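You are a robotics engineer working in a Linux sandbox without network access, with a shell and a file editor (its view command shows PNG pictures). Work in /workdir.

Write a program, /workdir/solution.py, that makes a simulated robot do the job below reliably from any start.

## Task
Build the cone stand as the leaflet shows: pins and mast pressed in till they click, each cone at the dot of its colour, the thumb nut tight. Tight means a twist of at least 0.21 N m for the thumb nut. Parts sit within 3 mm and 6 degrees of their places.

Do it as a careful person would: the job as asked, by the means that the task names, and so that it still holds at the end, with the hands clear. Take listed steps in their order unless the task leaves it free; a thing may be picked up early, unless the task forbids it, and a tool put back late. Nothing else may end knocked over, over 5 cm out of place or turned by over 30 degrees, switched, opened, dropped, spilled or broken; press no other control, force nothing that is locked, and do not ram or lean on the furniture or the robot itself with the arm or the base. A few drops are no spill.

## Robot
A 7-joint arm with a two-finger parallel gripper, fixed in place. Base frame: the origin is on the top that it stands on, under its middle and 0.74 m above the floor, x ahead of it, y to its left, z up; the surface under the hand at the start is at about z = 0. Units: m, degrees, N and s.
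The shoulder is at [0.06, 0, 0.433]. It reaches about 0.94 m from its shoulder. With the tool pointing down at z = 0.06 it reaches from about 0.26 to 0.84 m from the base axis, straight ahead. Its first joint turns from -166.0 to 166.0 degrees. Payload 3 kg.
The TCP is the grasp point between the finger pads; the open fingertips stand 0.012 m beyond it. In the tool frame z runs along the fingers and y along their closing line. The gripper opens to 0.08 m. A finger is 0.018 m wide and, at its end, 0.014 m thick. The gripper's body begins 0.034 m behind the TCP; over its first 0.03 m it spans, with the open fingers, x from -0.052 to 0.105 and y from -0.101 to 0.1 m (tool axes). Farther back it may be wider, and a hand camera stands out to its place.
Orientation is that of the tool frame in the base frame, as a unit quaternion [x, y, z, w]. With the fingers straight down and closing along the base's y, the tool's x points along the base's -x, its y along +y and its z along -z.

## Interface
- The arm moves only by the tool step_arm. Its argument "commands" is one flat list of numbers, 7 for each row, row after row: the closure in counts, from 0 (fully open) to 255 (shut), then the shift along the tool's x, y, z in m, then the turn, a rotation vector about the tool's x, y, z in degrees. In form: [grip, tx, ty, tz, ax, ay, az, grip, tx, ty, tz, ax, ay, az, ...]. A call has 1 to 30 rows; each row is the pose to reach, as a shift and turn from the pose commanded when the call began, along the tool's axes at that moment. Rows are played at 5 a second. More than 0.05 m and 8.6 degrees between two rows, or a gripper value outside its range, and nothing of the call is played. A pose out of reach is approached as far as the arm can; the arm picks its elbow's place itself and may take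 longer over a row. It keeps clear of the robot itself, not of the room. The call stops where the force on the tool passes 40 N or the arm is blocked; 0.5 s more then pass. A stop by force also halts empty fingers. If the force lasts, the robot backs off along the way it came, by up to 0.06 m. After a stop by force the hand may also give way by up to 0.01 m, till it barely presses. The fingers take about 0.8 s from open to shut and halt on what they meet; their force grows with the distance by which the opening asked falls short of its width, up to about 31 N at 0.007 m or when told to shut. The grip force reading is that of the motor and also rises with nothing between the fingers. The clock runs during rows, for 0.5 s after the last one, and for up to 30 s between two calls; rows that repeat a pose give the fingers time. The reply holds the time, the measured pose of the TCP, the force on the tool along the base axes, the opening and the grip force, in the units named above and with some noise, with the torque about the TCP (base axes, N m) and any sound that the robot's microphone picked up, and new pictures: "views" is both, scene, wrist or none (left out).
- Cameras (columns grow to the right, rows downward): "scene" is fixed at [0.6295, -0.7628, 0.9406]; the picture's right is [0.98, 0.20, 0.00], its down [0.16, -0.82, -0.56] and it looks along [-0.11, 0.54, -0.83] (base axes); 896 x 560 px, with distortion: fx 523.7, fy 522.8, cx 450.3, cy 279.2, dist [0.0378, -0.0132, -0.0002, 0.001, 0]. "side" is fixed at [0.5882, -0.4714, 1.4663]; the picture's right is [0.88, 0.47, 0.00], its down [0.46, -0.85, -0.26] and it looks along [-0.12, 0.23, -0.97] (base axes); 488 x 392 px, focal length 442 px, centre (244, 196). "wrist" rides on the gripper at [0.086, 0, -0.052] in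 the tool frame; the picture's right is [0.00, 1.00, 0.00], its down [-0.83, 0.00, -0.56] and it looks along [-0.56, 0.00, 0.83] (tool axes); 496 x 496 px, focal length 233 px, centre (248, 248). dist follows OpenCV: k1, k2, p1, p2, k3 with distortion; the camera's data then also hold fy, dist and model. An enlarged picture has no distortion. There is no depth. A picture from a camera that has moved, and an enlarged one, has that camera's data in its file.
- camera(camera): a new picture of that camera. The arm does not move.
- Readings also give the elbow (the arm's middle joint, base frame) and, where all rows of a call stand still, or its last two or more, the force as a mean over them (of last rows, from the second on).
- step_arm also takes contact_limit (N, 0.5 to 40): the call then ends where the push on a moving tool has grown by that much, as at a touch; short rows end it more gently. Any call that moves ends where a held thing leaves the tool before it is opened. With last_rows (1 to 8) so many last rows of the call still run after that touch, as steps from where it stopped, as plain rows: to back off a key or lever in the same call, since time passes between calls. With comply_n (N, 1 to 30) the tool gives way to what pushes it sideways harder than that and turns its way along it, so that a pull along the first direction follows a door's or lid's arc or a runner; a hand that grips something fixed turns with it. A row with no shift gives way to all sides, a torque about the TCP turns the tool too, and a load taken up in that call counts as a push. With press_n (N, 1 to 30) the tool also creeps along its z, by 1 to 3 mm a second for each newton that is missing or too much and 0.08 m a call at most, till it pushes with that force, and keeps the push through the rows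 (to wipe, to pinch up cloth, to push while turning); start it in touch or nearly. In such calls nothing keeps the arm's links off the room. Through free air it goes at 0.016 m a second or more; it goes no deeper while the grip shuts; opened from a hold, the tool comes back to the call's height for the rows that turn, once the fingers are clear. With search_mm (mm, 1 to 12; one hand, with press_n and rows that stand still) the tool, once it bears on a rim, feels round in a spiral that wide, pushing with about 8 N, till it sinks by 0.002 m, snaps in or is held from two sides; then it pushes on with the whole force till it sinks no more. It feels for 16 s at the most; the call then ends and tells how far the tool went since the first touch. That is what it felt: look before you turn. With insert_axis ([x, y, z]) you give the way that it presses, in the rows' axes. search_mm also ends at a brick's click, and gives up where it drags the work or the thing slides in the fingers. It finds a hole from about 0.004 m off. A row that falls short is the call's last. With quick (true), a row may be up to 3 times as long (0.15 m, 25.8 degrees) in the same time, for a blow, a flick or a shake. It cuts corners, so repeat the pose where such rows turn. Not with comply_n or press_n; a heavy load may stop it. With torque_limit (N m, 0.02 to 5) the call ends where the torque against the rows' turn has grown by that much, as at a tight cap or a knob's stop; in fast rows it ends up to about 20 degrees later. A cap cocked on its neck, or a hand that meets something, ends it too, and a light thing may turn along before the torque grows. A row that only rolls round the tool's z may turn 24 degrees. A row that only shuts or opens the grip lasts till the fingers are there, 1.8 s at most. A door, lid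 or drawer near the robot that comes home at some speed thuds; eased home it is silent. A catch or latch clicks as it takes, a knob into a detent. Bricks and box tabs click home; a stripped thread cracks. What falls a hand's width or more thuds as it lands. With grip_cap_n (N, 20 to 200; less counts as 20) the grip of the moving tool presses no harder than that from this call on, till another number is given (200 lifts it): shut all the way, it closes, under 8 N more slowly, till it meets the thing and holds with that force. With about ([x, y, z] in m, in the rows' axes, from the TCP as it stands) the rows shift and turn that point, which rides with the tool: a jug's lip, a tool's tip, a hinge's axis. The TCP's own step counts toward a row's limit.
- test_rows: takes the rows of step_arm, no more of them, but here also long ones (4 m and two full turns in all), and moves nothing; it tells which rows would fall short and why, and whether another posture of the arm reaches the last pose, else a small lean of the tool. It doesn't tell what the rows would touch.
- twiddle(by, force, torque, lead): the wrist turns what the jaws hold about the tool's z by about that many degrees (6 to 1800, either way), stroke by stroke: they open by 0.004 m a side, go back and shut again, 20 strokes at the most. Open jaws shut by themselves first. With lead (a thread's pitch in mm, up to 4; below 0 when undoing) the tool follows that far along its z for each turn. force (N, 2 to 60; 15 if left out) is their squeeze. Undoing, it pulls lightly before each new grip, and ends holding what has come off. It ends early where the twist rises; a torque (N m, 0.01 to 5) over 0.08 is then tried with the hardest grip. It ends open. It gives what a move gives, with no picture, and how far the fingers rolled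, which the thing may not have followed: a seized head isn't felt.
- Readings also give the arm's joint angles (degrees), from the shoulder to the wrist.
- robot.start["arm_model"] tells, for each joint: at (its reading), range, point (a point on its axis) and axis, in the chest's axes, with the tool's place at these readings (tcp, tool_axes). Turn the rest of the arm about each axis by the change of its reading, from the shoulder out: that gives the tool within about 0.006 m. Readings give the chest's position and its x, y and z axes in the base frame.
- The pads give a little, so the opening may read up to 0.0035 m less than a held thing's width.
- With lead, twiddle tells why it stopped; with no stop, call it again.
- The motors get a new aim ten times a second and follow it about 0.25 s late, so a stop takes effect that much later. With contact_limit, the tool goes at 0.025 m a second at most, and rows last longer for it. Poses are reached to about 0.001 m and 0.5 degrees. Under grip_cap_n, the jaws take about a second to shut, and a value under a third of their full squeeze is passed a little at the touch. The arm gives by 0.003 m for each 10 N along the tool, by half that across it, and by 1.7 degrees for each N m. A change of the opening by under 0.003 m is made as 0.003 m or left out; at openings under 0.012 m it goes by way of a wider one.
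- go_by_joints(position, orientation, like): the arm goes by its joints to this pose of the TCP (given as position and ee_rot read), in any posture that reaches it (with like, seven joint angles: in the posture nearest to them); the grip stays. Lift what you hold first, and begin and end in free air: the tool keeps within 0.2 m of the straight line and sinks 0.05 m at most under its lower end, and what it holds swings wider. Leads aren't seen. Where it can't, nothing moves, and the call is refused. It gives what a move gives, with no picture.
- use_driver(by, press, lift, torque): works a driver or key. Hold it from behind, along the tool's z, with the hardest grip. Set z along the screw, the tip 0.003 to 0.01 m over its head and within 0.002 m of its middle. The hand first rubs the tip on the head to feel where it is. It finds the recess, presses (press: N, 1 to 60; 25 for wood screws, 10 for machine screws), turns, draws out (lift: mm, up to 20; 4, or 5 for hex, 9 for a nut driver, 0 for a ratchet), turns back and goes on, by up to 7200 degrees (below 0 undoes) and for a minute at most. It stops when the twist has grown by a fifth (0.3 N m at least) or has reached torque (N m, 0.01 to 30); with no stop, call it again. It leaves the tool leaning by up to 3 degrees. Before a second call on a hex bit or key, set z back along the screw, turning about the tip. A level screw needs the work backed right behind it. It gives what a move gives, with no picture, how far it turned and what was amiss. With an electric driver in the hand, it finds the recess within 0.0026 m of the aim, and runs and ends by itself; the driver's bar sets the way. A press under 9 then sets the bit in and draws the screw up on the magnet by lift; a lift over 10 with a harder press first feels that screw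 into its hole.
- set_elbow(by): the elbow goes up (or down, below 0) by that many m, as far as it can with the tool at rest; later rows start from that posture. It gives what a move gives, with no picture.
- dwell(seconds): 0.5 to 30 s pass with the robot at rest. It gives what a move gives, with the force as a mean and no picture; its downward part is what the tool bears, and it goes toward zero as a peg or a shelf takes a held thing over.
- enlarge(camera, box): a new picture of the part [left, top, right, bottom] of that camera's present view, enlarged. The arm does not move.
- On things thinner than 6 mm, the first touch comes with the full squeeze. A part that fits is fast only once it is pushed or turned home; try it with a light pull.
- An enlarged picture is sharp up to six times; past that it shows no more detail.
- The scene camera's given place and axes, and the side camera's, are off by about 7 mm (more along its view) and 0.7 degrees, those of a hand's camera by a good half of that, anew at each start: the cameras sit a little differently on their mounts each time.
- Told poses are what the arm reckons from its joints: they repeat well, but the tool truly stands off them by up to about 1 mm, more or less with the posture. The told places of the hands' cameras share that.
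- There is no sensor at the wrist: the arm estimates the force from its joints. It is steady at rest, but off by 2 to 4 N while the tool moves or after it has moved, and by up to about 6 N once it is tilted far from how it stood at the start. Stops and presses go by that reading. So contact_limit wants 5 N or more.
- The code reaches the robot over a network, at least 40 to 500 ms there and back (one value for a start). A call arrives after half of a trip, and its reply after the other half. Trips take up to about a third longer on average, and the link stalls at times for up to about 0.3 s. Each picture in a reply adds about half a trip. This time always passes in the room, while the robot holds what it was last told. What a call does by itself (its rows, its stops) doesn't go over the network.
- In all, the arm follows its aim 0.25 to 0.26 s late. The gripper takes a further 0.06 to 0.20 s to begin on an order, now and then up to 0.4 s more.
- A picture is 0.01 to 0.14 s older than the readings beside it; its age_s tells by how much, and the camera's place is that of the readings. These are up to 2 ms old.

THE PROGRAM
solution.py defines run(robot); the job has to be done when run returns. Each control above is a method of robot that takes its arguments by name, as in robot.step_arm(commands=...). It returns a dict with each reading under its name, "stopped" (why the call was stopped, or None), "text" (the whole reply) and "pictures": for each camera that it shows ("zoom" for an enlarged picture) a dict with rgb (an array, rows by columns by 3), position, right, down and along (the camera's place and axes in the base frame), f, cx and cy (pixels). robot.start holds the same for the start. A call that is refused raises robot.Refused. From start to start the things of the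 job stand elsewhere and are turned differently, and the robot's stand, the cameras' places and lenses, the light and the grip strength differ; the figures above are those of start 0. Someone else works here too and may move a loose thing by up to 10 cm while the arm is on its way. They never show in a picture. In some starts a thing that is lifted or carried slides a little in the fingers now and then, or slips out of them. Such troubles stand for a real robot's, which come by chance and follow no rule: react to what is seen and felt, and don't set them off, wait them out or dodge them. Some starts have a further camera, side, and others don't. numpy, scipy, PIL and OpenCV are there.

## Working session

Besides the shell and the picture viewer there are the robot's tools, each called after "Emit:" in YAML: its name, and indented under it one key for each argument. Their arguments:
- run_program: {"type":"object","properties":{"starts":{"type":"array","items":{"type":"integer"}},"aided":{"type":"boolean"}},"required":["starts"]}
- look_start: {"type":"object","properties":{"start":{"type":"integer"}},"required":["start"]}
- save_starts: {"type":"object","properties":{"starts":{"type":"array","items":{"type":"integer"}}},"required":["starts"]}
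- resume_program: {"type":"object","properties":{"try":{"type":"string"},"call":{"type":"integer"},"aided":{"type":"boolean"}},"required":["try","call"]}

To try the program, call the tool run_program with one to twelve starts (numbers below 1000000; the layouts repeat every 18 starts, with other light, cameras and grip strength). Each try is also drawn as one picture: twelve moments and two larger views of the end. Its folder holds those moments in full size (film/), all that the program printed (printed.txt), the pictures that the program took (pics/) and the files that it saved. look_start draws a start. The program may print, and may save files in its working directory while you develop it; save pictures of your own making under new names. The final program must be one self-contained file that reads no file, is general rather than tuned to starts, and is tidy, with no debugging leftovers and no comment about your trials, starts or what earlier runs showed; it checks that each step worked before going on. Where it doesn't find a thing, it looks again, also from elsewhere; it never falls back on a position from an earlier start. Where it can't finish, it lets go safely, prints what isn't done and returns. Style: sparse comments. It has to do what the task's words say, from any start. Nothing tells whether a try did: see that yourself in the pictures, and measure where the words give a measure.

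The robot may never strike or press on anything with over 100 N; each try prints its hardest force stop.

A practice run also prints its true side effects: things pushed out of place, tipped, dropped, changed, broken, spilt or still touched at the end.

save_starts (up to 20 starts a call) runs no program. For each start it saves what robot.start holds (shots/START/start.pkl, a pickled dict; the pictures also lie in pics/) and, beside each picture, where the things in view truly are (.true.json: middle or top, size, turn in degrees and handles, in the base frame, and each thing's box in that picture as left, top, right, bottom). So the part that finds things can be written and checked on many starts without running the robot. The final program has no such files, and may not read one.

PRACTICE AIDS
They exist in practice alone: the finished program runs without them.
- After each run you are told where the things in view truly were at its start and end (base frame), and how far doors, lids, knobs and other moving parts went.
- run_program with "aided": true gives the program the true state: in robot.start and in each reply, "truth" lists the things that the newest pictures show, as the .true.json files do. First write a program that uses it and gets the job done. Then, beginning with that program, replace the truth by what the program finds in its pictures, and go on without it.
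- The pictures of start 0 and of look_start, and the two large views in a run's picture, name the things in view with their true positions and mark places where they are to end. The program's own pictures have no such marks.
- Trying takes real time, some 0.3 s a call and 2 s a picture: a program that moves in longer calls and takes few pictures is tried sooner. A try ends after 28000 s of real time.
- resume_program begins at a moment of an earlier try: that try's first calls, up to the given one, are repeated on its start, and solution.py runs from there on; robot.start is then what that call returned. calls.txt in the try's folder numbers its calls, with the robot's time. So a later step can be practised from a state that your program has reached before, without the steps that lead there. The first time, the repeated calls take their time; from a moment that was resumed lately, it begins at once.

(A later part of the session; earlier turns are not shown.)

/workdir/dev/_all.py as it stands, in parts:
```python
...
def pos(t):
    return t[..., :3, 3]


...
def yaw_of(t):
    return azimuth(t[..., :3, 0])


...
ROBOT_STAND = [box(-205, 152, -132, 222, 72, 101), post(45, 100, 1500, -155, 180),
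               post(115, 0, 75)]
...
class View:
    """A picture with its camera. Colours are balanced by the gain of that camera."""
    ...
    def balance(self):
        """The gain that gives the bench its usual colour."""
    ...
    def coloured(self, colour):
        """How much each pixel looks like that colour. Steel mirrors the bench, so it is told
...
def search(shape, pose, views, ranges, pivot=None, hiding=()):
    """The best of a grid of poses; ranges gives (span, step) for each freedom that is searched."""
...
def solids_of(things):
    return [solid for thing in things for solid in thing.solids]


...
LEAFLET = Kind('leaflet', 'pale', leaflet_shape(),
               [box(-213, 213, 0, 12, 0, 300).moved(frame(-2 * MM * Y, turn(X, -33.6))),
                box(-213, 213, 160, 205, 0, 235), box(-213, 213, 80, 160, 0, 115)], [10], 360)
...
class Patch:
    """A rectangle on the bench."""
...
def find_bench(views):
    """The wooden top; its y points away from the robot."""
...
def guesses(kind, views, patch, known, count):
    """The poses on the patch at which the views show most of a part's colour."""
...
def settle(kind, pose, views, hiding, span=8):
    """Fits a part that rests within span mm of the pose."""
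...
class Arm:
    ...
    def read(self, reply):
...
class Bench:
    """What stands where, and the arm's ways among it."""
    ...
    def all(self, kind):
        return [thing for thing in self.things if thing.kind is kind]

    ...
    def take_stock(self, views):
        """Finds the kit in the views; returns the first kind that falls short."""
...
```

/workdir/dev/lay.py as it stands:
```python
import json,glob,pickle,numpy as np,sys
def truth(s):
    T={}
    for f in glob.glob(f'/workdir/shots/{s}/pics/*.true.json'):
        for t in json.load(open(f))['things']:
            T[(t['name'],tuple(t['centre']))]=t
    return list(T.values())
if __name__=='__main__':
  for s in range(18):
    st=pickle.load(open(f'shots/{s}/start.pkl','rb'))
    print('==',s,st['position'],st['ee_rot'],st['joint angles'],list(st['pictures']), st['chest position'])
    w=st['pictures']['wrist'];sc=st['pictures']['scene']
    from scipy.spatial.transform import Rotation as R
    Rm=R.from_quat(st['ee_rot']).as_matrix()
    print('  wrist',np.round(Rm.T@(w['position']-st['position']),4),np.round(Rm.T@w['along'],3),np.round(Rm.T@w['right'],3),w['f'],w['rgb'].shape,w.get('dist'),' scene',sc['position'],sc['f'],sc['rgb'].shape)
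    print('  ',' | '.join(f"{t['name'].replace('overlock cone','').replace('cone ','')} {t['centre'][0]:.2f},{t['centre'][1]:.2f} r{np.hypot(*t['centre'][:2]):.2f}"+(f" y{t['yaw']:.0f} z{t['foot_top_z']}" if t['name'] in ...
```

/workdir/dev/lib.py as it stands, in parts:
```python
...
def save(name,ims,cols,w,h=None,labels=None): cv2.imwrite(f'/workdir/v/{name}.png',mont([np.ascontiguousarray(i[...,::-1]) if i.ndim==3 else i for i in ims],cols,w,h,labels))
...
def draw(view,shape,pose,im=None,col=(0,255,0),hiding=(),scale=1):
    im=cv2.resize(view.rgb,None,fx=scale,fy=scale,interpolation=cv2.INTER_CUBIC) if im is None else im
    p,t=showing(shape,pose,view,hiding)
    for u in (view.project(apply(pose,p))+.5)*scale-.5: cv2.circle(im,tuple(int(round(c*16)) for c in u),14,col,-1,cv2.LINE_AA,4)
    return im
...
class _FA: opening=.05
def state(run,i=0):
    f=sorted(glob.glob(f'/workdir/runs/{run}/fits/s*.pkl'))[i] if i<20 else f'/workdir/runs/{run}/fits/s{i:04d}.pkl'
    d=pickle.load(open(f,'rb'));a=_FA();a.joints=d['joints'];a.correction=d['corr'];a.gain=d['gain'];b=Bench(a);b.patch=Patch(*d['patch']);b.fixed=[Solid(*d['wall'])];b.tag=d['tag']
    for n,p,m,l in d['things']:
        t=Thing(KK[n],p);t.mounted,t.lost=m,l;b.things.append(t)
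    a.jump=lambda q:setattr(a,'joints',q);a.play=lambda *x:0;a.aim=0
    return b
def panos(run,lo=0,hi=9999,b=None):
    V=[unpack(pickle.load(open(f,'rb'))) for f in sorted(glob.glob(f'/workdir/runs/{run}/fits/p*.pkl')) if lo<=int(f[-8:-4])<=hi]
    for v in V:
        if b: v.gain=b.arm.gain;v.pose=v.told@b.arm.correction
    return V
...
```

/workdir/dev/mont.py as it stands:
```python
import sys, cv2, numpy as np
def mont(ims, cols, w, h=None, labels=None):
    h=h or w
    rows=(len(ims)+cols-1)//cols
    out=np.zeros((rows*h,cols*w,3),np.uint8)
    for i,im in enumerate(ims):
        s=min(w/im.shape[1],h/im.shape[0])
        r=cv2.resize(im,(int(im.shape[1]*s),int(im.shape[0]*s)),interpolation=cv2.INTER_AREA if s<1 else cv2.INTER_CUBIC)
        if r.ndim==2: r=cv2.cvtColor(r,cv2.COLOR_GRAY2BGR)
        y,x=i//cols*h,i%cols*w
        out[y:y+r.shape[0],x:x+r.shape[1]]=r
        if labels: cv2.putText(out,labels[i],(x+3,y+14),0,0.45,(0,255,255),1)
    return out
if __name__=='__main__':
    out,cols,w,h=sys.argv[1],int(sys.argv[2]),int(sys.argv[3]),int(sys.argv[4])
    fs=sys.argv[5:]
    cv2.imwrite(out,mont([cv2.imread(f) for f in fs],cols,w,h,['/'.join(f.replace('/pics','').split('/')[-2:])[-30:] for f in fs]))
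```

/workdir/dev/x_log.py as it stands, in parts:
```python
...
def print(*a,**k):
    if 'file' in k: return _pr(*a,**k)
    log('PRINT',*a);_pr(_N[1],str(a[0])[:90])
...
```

View /workdir/v/a.png

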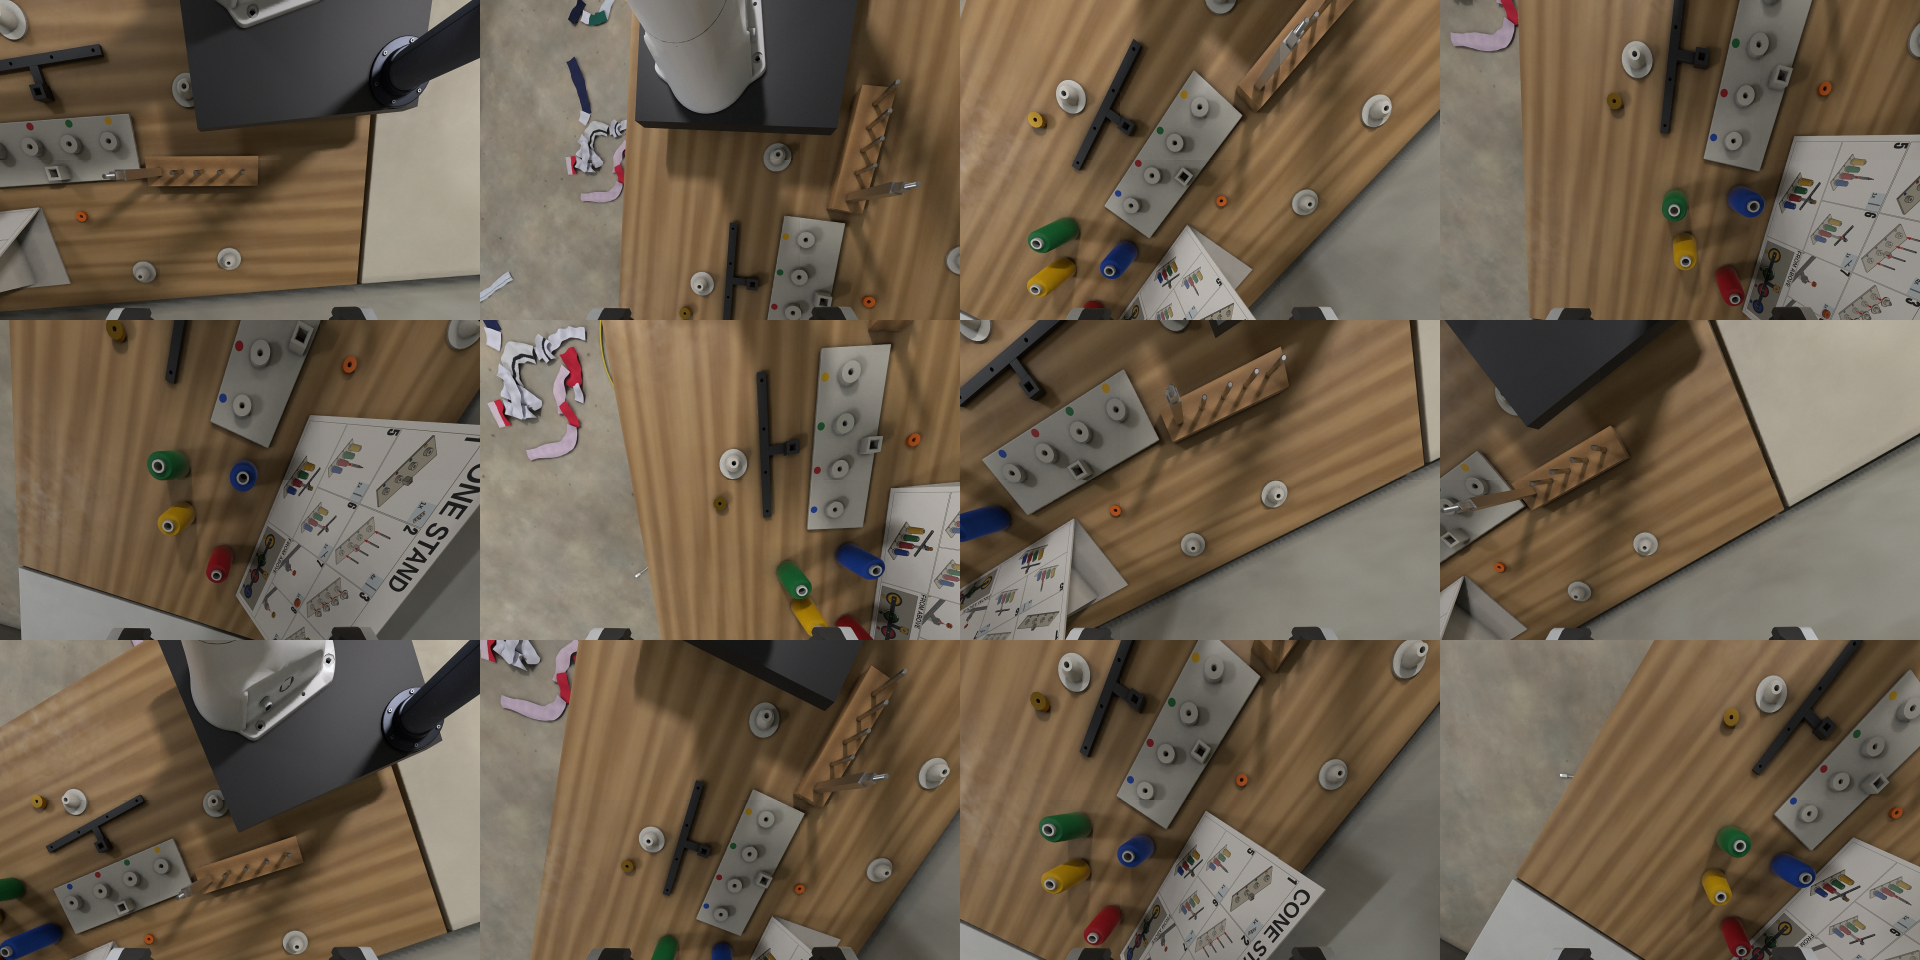

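```bash
cd /workdir && ls runs/020_start821/pics | head -8; cat > /tmp/t.py <<'EOF'
exec(open('/workdir/dev/lib.py').read())
def scenes(run):
    out=[]
    for f in sorted(glob.glob(f'/workdir/runs/{run}/pics/*scene.png')):
        d=json.load(open(f[:-4]+'.json'));d['rgb']=cv2.imread(f)[...,::-1];out.append(d)
    return out
S=scenes('020_start821');print(len(S),{k:v for k,v in S[0].items() if k!='rgb'})
EOF
python /tmp/t.py
```

```text
000_scene.json
000_scene.png
000_side.json
000_side.png
000_wrist.json
000_wrist.png
002_scene.json
002_scene.png
2 {'position': [1.199, -0.1829, 0.7354], 'right': [0.4238, 0.9058, 0.0], 'down': [0.5431, -0.2541, -0.8003], 'along': [-0.7249, 0.3392, -0.5996], 'f': 671.2, 'cx': 450.3, 'cy': 279.2, 'fy': 670.0, 'dist': [0.0378, -0.0132, -0.0002, 0.001, 0], 'model': 'radial', 'age_s': 0.103}
```

```bash
cd /workdir && cat >> dev/lib.py <<'EOF'
def scenes(run):
    out=[]
    for f in sorted(glob.glob(f'/workdir/runs/{run}/pics/*scene.png')):
        d=json.load(open(f[:-4]+'.json'));d['rgb']=cv2.imread(f)[...,::-1];out.append(d)
    return out
EOF
cat > /tmp/t.py <<'EOF'
exec(open('/workdir/dev/lib.py').read())
run='020_start821';S=scenes(run);pickle.dump(S,open('/workdir/dev/scenes821.pkl','wb'))
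b=Bench(_FA());b.patch=find_bench([View(s,gain=View(s).balance()) for s in S]);print(pos(b.patch.pose),b.patch.half,yaw_of(b.patch.pose))
ref=state('018_start407',0);print(pos(ref.patch.pose),ref.patch.half);L=ref.all(LEAFLET)[0].pose;print('true',pos(L),yaw_of(L))
V=panos(run)
for n in (4,12):
    print(b.take_stock(V[:n]).name)
    known=ROBOT_STAND[:1]+solids_of(b.things);patch=Patch(b.patch.pose,b.patch.half-.07)
    for g in guesses(LEAFLET,V[:n],patch,known,8):
        p=search(LEAFLET.shape,g,V[:n],{0:(60,3),1:(9,3),5:(3,.75)},hiding=known);p,s=settle(LEAFLET,p,V[:n],known)
        print(pos(g)[:2],round(yaw_of(g)),'->',pos(p)[:2],round(yaw_of(p),1),round(s,2))
    p,s=settle(LEAFLET,L,V[:n],known);print('from truth',pos(p),yaw_of(p),s)
save('a',[draw(V[i],LEAFLET.shape,p,hiding=known) for i in (2,3,4,10)]+[np.uint8(V[i].coloured('pale')*255) for i in (2,3,4,10)],4,480,320)
EOF
python /tmp/t.py
```

```text
[0.3686 0.1918 0.    ] [0.5409 0.398 ] -0.698692321777368
[0.525 0.2   0.   ] [0.545 0.39 ]
true [0.7474 0.3254 0.    ] 0.8458394058272657
leaflet
[0.7125 0.5116] 179 -> [0.7559 0.5164] 178.0 0.13
[0.7123 0.4876] -1 -> [0.739  0.4887] 1.3 0.18
[0.6925 0.5119] 179 -> [0.7589 0.516 ] 178.5 0.15
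[0.6923 0.4879] -1 -> [0.7393 0.4888] 1.4 0.17
[0.6725 0.5121] 179 -> [0.7398 0.5211] -179.0 0.2
[0.6723 0.4881] -1 -> [0.7154 0.4882] 1.3 0.21
[0.6525 0.5123] 179 -> [0.6976 0.5225] -178.0 0.18
[0.6523 0.4883] -1 -> [0.7    0.4877] 1.1 0.15
from truth [0.7501 0.3294 0.    ] 1.1603576697129552 0.576031002150866
leaflet
[0.6883 0.4919] -1 -> [0.7441 0.4845] 1.1 0.14
[0.6683 0.4922] -1 -> [0.715  0.4827] -0.3 0.16
[0.6483 0.4924] -1 -> [0.6981 0.4833] 1.7 0.14
[0.6283 0.4926] -1 -> [0.574  0.4806] 1.6 0.14
[0.6925 0.5119] 179 -> [0.7527 0.513 ] 177.1 0.14
[0.6725 0.5121] 179 -> [0.7354 0.5069] 175.7 0.13
[0.6525 0.5123] 179 -> [0.6974 0.5155] 177.3 0.12
[0.6326 0.5126] 179 -> [0.6927 0.5161] 178.9 0.14
from truth [0.7468 0.329  0.    ] 1.114921906251904 0.6421702491008406
```

View /workdir/v/a.png

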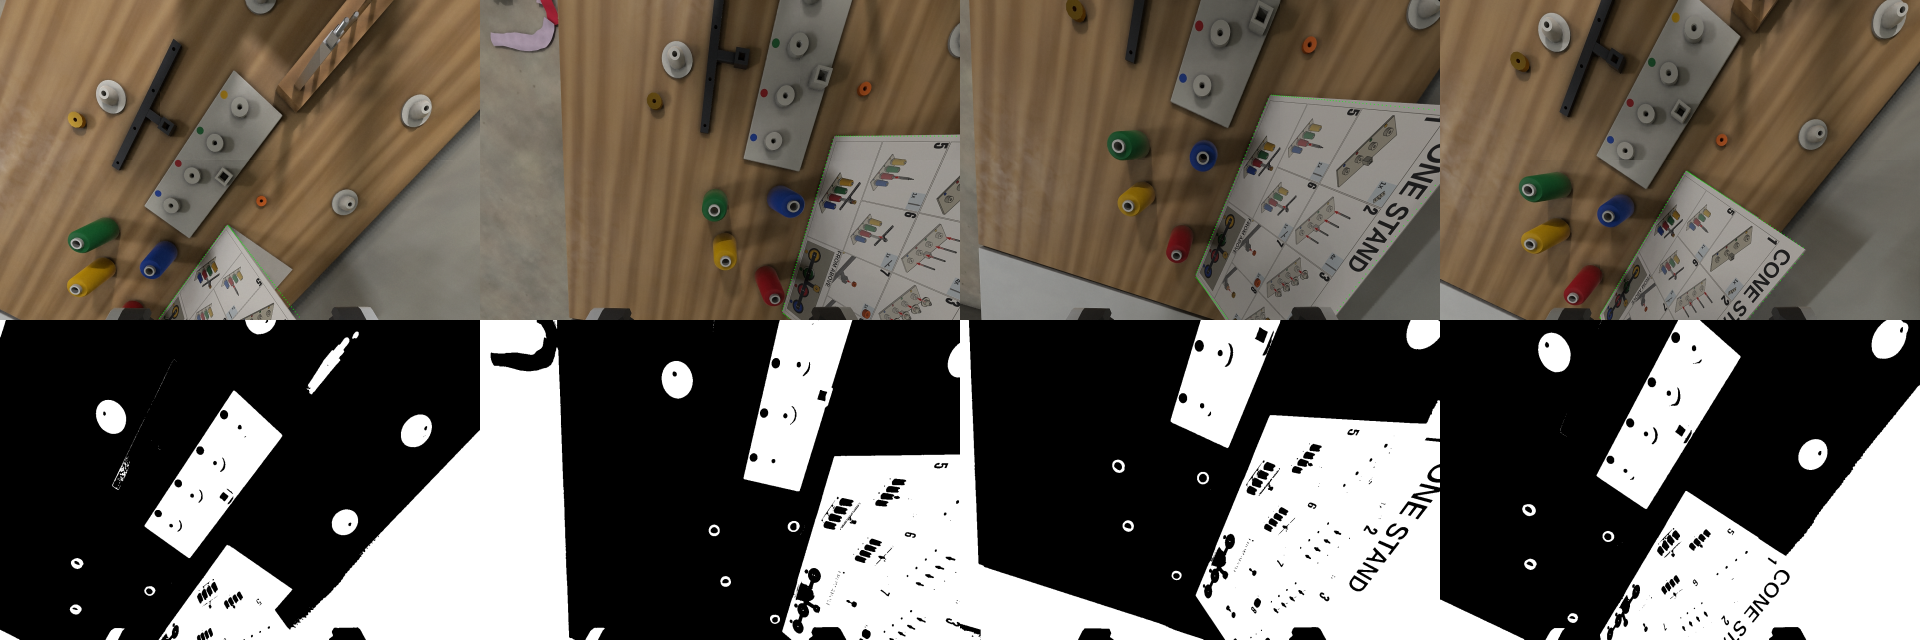

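```bash
cd /workdir && wc -l src/*.py && cat src/45_find.py
```

```text
run 012 (22,26,28,29,32,33,34,35 aided, full flow v1): 32,33 complete; 4 killed in survey; 26 go_by_joints refused; 29 no route; pins sometimes 1-2mm high after snap
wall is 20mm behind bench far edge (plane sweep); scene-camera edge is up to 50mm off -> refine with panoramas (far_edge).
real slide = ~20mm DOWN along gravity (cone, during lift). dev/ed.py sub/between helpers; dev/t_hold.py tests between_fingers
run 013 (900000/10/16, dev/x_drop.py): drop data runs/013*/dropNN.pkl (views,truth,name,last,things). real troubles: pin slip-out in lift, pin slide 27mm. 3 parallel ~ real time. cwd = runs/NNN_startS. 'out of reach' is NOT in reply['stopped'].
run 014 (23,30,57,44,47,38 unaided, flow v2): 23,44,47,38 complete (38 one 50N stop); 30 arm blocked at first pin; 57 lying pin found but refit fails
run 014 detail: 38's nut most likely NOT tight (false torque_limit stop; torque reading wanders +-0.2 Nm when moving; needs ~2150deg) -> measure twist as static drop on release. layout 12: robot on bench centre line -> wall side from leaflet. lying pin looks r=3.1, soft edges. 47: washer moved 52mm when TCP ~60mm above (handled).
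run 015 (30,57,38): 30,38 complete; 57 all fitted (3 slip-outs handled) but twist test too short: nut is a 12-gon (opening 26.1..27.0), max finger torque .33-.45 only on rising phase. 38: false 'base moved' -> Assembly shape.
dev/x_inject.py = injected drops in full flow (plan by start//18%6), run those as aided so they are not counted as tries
run 016 (injected drops 108,127,148,168,187,207): 127,187 complete; failures = 'no grip fits' for fallen seat/nut/pins; guide 'does not stay still'
strip test: no crack at full grip 38N (0.6Nm); weak grip 25N still gives .31-.41. real slip-outs in ~50% of starts, mostly in lift
src now has rest_stances/lay_down, sweeps, levelled, weak-fit LIKELY; dev/t_fall.py (planner Monte-Carlo for fallen parts), dev/t_map.py
run 017 (injected 217,236,256,276,297,319): only 319 complete; real mid-carry slips common. seat lying: 'hand did not get to it'; no room for cone 236, pin 256, seat on plate 297; 'no place to look from' after sweep
run 018 = injected 326,347,367,386,407,429 (after 2nd fix round); t_plan OK on all 18
run 018: 326,347,386,429 complete; 367 dropped cone landed on WRONG pin (not found), 407 washer never regripped; 429 lying cone 6x 'hand did not get to it'
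3rd fix round + tidy done (dev/src_018 = before). run 019 = unaided+log 540,562,582,603,622,646,665,669,698,714
run 019: 8/8 complete unaided (669: one 40N stop; 582 cone 'does not go down' recovered). dev/src_019 = that source
40/50N stops = mast snapping home (fine). leeway 3mm. run 020 = unaided+log 721,740,761,781,800,821,840,859,878,897
run 020: 8/10. 821 leaflet not found; 840 red cone slipped in lift, lies at r=.96 no grip; 897 nut: step_arm refused after twiddle, base moved 13mm (completed)
   107 src/00_head.py
   212 src/10_kin.py
   134 src/20_view.py
   223 src/30_shape.py
   142 src/40_parts.py
   288 src/45_find.py
   216 src/50_arm.py
   270 src/60_bench.py
   310 src/70_plan.py
   372 src/80_job.py
  2274 total
# ---------------------------------------------------------------- finding things

# Shares of its edges that a thing has to show: to be found, and to count as not having moved.
SURE, LIKELY = 0.52, 0.36


class Patch:
    """A rectangle on the bench."""

    def __init__(self, pose, half):
        self.pose, self.half = pose, np.asarray(half, float)

    def contains(self, point, margin=0.0):
        return np.all(abs(apply(inv(self.pose), point)[:2]) < self.half - margin)

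    def cells(self, size, level=0.0):
        x, y = np.meshgrid(*(size * np.arange(-n, n + 1) for n in (self.half / size).astype(int)))
        return apply(self.pose, np.stack([x, y, np.full_like(x, level)], -1))


def find_bench(views):
    """The wooden top; its y points away from the robot."""
    cells = Patch(np.eye(4), (1.3, 1.3)).cells(0.01)
    wood = np.any([view.shows('wood', cells) for view in views], 0)
    labels = ndimage.label(ndimage.binary_opening(wood, iterations=2))[0]
    wood = (labels > 0) & (np.bincount(labels.ravel())[labels] > 300)
    if not wood.any():
        raise Trouble('the bench is not in view')
    middle, sides, yaw = cv2.minAreaRect(cells[wood][:, :2].astype(np.float32))
    yaw += 90 * (sides[0] < sides[1])
    yaw += 180 * (heading(yaw + 90)[:2] @ middle < 0)
    return Patch(upright(*middle, 0, yaw), (max(sides) / 2, min(sides) / 2))


def find_wall(views, patch, known):
    """The wall, which stands just behind the line where the wood ends."""
    strip = Patch(patch.pose @ frame(patch.half[1] * Y), (patch.half[0] - 0.05, 0.1))
    cells = strip.cells(2 * MM).reshape(-1, 3)
    local = apply(inv(strip.pose), cells)
    votes = -0.004 * np.sign(local[:, 1])
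    for view in views:
        wood = (view.coloured('wood') - 0.3) * ~view.covered(known)
        votes += view.sees(cells) * lookup(wood, view.project(cells))
    lines = []
    for yaw in np.arange(-4, 4.1, 0.2):
        sums, edges = np.histogram(local @ heading(yaw + 90), 160, (-0.16, 0.16), weights=votes)
        lines.append((sums.cumsum().max(), edges[sums.cumsum().argmax() + 1], yaw))
    _, y, yaw = max(lines)
    return box(-2000, 2000, 12, 2000, 0, 2000).moved(strip.pose @ upright(0, y, 0, yaw))


def guesses(kind, views, patch, known, count):
    """The poses on the patch at which the views show most of a part's colour."""
    size = np.clip(kind.radius / 60, 2 * MM, 4 * MM)
    band = np.clip(kind.radius / 2, 6 * MM, 15 * MM)
    cells = patch.cells(size)
    shown, seen = np.zeros((2, len(kind.levels)) + cells.shape[:2], np.float32)
    for view in views:
        colour, free = view.coloured(kind.colour), ~view.covered(known)
        for i, level in enumerate(kind.levels):
            pixels = view.project(cells + level * Z)
            sees = view.sees(cells + level * Z) & lookup(free, pixels)
            shown[i] += sees * lookup(colour, pixels)
            seen[i] += sees
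    charts = shown / (seen + 0.1)
    found = []
    for yaw in np.arange(0, kind.period or 1, 3.0):
        merit = 0
        for level, chart in zip(kind.levels, charts):
            around = Patch(upright(0, 0, 0, -yaw), [kind.radius + band] * 2).cells(size, level)
            solids = kind.solids[:1] if kind is LEAFLET else kind.solids
            away = np.min([solid.distance(around) for solid in solids], 0)
            inside, rim = away < MM, (away > band / 3) & (away < band)
            merit = merit + cv2.filter2D(chart, -1, inside / inside.sum() - 0.8 * rim / rim.sum(),
                                         borderType=cv2.BORDER_CONSTANT) / len(charts)
        peaks = (merit > 0.08) & (merit == cv2.dilate(merit, np.ones((9, 9))))
        found += [(peak, x, y, yaw + yaw_of(patch.pose))
                  for peak, (x, y, _) in zip(merit[peaks], cells[peaks])]
    best = []
    for _, x, y, yaw in sorted(found, reverse=True):
        if len(best) < count and all(np.hypot(x - a, y - b) > 0.02 or abs(wrap(yaw - c)) > 12
                                     for a, b, c in best):
            best.append((x, y, yaw))
    return [upright(x, y, 0, yaw) for x, y, yaw in best]


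def settle(kind, pose, views, hiding, span=8):
    """Fits a part that rests within span mm of the pose."""
    ranges = {0: (span, span / 6), 1: (span, span / 6)}
    if kind.period or tilt_of(pose) > 30:
        ranges[5] = (span / 2.5, span / 12)
    pose = search(kind.looks(pose), pose, views, ranges, hiding=hiding)
    slack = (3, 3, 0, 0, 0, 2 * (5 in ranges))
    return fit(kind.looks(pose), pose, views, slack, hiding=hiding, reaches=(5, 3, 2))


def find(kind, views, patch, known, count=1):
    """The poses of up to count parts of a kind, the surest first."""
    poses = guesses(kind, views, patch, known, count + (7 if kind.period else 4))
    if kind is LEAFLET:
        ranges = {0: (60, 3), 1: (9, 3), 5: (3, 0.75)}
        poses = [search(kind.shape, pose, views, ranges, hiding=known) for pose in poses]
    tried = [settle(kind, pose, views, known) for pose in poses]
    found = []
    for pose, score in sorted(tried, key=lambda result: -result[1]):
        if score > SURE and all(norm(pos(pose) - pos(other)) > kind.radius for other in found):
            found.append(pose)
    return found[:count]


def strange_edges(view, others, tolerance):
    """For twelve directions, the edges in the view that the other things do not account for."""
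    known = np.uint8(view.hand | view.covered(solids_of(t for t in others if t.kind is LEAFLET)))
    for thing in others:
        points, tangents = showing(thing.kind.shape, thing.pose, view)
        ends = [view.project(apply(thing.pose, points + way * MM * tangents)) for way in (-3, 3)]
        cv2.polylines(known, np.stack(ends, 1).astype(np.int32), False, 1, 5)
    products, spread = crispness(view.smoothed(view.rgb)), np.ones((2 * tolerance + 1,) * 2)
    return np.array([cv2.dilate(np.uint8(255 * edginess(products, angle)) * (1 - known), spread)
                     for angle in np.radians(np.arange(0, 180, 15))])


def attitudes(kind):
    """The ways in which a part may rest: upright, on its side, or propped on something."""
    step = np.degrees(4 * MM / kind.reach)
    props = min(2.5 * step, 12) * np.arange(-3, 4)
    tilts = [0, *(props + kind.lying)]
    if kind.height < kind.radius + MM:
        tilts += [*props[4:], 180]
    for tilt in tilts:
        count = 360 / step * (1 if kind is GUIDE else np.sin(np.radians(tilt)))
        count = int(count) + (7 if kind.period else 1)
        yield from turn(Z, np.linspace(0, 360, count, False)) @ turn(X, tilt)


def may_hold(kind, spots, views, known):
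    """The spots over which two views show a part's colour while the others are obstructed."""
    points = spots + MM * np.arange(4, 70, 4)[:, None, None, None] * Z
    shown, denied = 0, False
    for view in views:
        colour = ~view.coloured('wood') if kind.colour == 'steel' else view.coloured(kind.colour)
        pixels, sees = view.project(points), view.sees(points)
        shown = shown + (sees & lookup(colour, pixels))
        denied = denied | (sees & ~lookup(colour | view.covered(known), pixels))
    return np.any((shown >= 2) & ~denied, 0)


def resting_poses(kind, views, patch, known):
    """Batches of poses, each of one attitude, in which a part could rest on the patch."""
    size = 2.5 * MM
    cells = patch.cells(size)
    tops = np.array([solid.top * (solid.distance(cells + pos(solid.pose) * Z) < 0)
                     for solid in known])
    floor, roof = np.where(tops < 12 * MM, tops, 0).max(0), tops.max(0)
    likely = may_hold(kind, cells + floor[..., None] * Z, views, known)
    for attitude in attitudes(kind):
        anywhere = kind.colour == 'steel' and attitude[2, 2] > 0.99
        spots = np.argwhere((likely | anywhere) & (roof < 0.04))
        around = (kind.points - kind.middle) @ attitude.T
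        under = around[np.argsort(around[:, 2])[:len(around) // 2]]
        tile_of = spots // 40 @ (1000, 1)
        for rows in (spots[tile_of == tile] for tile in np.unique(tile_of)):
            feet, places = rows[:, None, ::-1] + under[:, :2] / size, cells[tuple(rows.T)]
            low, high = (np.max(lookup(ground, feet) - under[:, 2], 1) for ground in (floor, roof))
            perched = (high > low + 3 * MM) & (high < low + 0.04)
            places = np.vstack([places + low[:, None] * Z, (places + high[:, None] * Z)[perched]])
            yield frame(places - attitude @ kind.middle, attitude)


def find_fallen(kind, views, patch, others, bench_top):
    """The pose of a part that has come to rest on the patch in any way, or None."""
    solids, tried, found = solids_of(others), [], []
    hiding = solids + ROBOT_STAND[:1]
    edges = [strange_edges(view, others, int(view.f / norm(view.eye - pos(patch.pose)) * 1.4 * MM))
             for view in views]
    for poses in resting_poses(kind, views, patch, solids):
        merit = sum(evidence(kind.looks(poses[0]), poses, *pair) for pair in zip(views, edges))
        tried.append((merit.max(), poses[merit.argmax()].copy()))
    for _, guess in sorted(tried, key=lambda result: -result[0])[:12]:
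        pose, score = settle_freely(kind, guess, views, hiding)
        level = levelled(kind, pose)
        if level is not None:
            level, level_score = settle(kind, level, views, hiding, 3)
            if level_score + 0.08 > score:
                pose, score = level, level_score + 0.08
        points, middle = apply(pose, kind.points), apply(pose, kind.middle)
        afloat = abs(gaps(points[None], 0 * points[:, 0], solids + [TOP])[0]) / MM
        is_apart = all(solid.distance(middle) > 0 for solid in solids)
        if score > SURE and afloat < 7 and is_apart and bench_top.contains(middle, -0.04):
            found.append((score - 0.04 * max(afloat - 1.5, 0), pose))
    if not found:
        return None
    pose = max(found, key=lambda result: result[0])[1]
    return end_over_end(kind, pose) if kind in (PIN, WASHER) and tilt_of(pose) > 90 else pose


def levelled(kind, pose):
    """The pose near this one in which a part rests on the bench or the base's plate, if any."""
    tilt = min(0, kind.lying, 180, key=lambda rest: abs(rest - tilt_of(pose)))
    if abs(tilt - tilt_of(pose)) > max(np.degrees(6 * MM / kind.reach), 8):
        return None
    middle, axis = apply(pose, kind.middle), rot(pose)[:, 2]
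    attitude = turn(unit(np.cross(Z, axis)), tilt - tilt_of(pose)) @ rot(pose)
    pose = frame(middle - attitude @ kind.middle, attitude)
    lowest = apply(pose, kind.shape.edges[:, :3] if tilt else kind.points)[:, 2].min()
    return shifted(pose, (FOOT * MM * (lowest > FOOT * MM / 2) - lowest) * Z)


def end_over_end(kind, pose):
    return pose @ frame(kind.height * Z, turn(X, 180))


def evidence(shape, poses, view, edges):
    """How much speaks for each of the poses, which differ only in place."""
    middle = poses[len(poses) // 2]
    points, tangents = shape.outline(apply(inv(middle), view.eye))
    pick = np.linspace(0, len(points) - 1, 40).astype(int)
    normals = across(view, middle, points[pick], tangents[pick])[1]
    pixels = view.project(pos(poses)[:, None] + points[pick] @ rot(middle).T)
    cols, rows = np.moveaxis(np.clip(np.rint(pixels), 0, view.size - 1).astype(int), 2, 0)
    return edges[np.rint(azimuth(normals) / 15).astype(int) % 12, rows, cols].mean(1)


def settle_freely(kind, pose, views, hiding):
    middle = frame(kind.middle)
    step = np.degrees(1.5 * MM / kind.reach)
    ranges = {0: (3, 1.5), 1: (3, 1.5), 2: (6, 1.5), 3: (3 * step, step), 4: (2 * step, step)}
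    pose = search(kind.looks(pose), pose, views, ranges, pose @ middle, hiding)
    slack = (3, 3, 3, 6, 6, 6)
    return fit(kind.looks(pose), pose, views, slack, pose @ middle, hiding, (6, 4, 3, 2))


def between_fingers(kind, pose, tool, view, hiding):
    """Fits a held part; between the pads it can only have slid and turned in their plane."""
    per_mm = min(np.degrees(MM / norm(apply(pose, kind.points) - pos(tool)).max()), 1.2)
    first = fit(kind.shape, pose, [view], (0.2, 0.3, 0.3, 0.2, 0.15 * per_mm, 1), tool, hiding)
    if first[1] > 0.85:
        return first
    sunk = frame(-12 * MM * rot(tool)[2] * (1, 0, 1)) @ inv(tool) @ pose
    others = []
    for tilt in np.arange(-24, 25, 6):
        guess = search(kind.shape, tool @ frame(rot=turn(Y, tilt)) @ sunk, [view],
                       {0: (14, 1), 2: (20, 1.5), 4: (3, 1.2 * per_mm)}, tool, hiding)
        others.append(fit(kind.shape, guess, [view], (2, 0.4, 2, 0.5, 2, 2), tool, hiding))
    guess = search(kind.shape, pose, [view], {0: (6, 0.7), 1: (1.4, 0.7), 2: (6, 1)}, tool, hiding)
    others.append(fit(kind.shape, guess, [view], (1, 0.5, 1, 0.3, 0.5, 1.5), tool, hiding))

    def merit(result):
        return result[1] - 0.01 * min(angle_between(rot(result[0])[:, 2], rot(pose)[:, 2]), 10)

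    best = max(others, key=merit)
    return best if merit(best) > first[1] + 0.08 else first


def sightings(views, base):
    """The edges of the base in each view that shows it well, were the camera ever so far off."""
    matches = []
    for view in views:
        pose = search(BASE.shape, base, [view], {0: (15, 3), 1: (15, 3), 5: (4, 1)})
        pose, score = fit(BASE.shape, pose, [view], (5, 5, 8, 0.5, 0.5, 2))
        found = match(BASE.shape, pose, view, 2)
        if score > 0.55 and found and len(found.points) > 200:
            matches.append(found)
    return matches


def calibrate(views, bases):
    """The correction of the hand camera's mount that makes the views agree about the base."""
    base, matches = max(((base, sightings(views, base)) for base in bases),
                        key=lambda pair: sum(found.strength.sum() for found in pair[1]))
    if not matches:
        return None
    spread = np.array([10, 10, 0, 0, 0, 3] + [4, 4, 5, 0.4, 0.4, 0.4]
                      + [0.3, 0.3, 0.3, 0.03, 0.03, 0.03] * len(matches))

    def errors(state):
        moved, correction, *wobbles = twist((state * spread).reshape(-1, 6))
        for found, wobble in zip(matches, wobbles):
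            found.view.pose = found.view.told @ correction @ wobble
        misses = np.concatenate([found.errors(base @ moved) * found.strength for found in matches])
        return np.concatenate([0.5 * np.sign(misses) * np.sqrt(np.log1p(misses ** 2)), state])

    correction = twist((least_squares(errors, 0 * spread).x * spread)[6:12])
    for view in views:
        view.pose = view.told @ correction
    return correction
```

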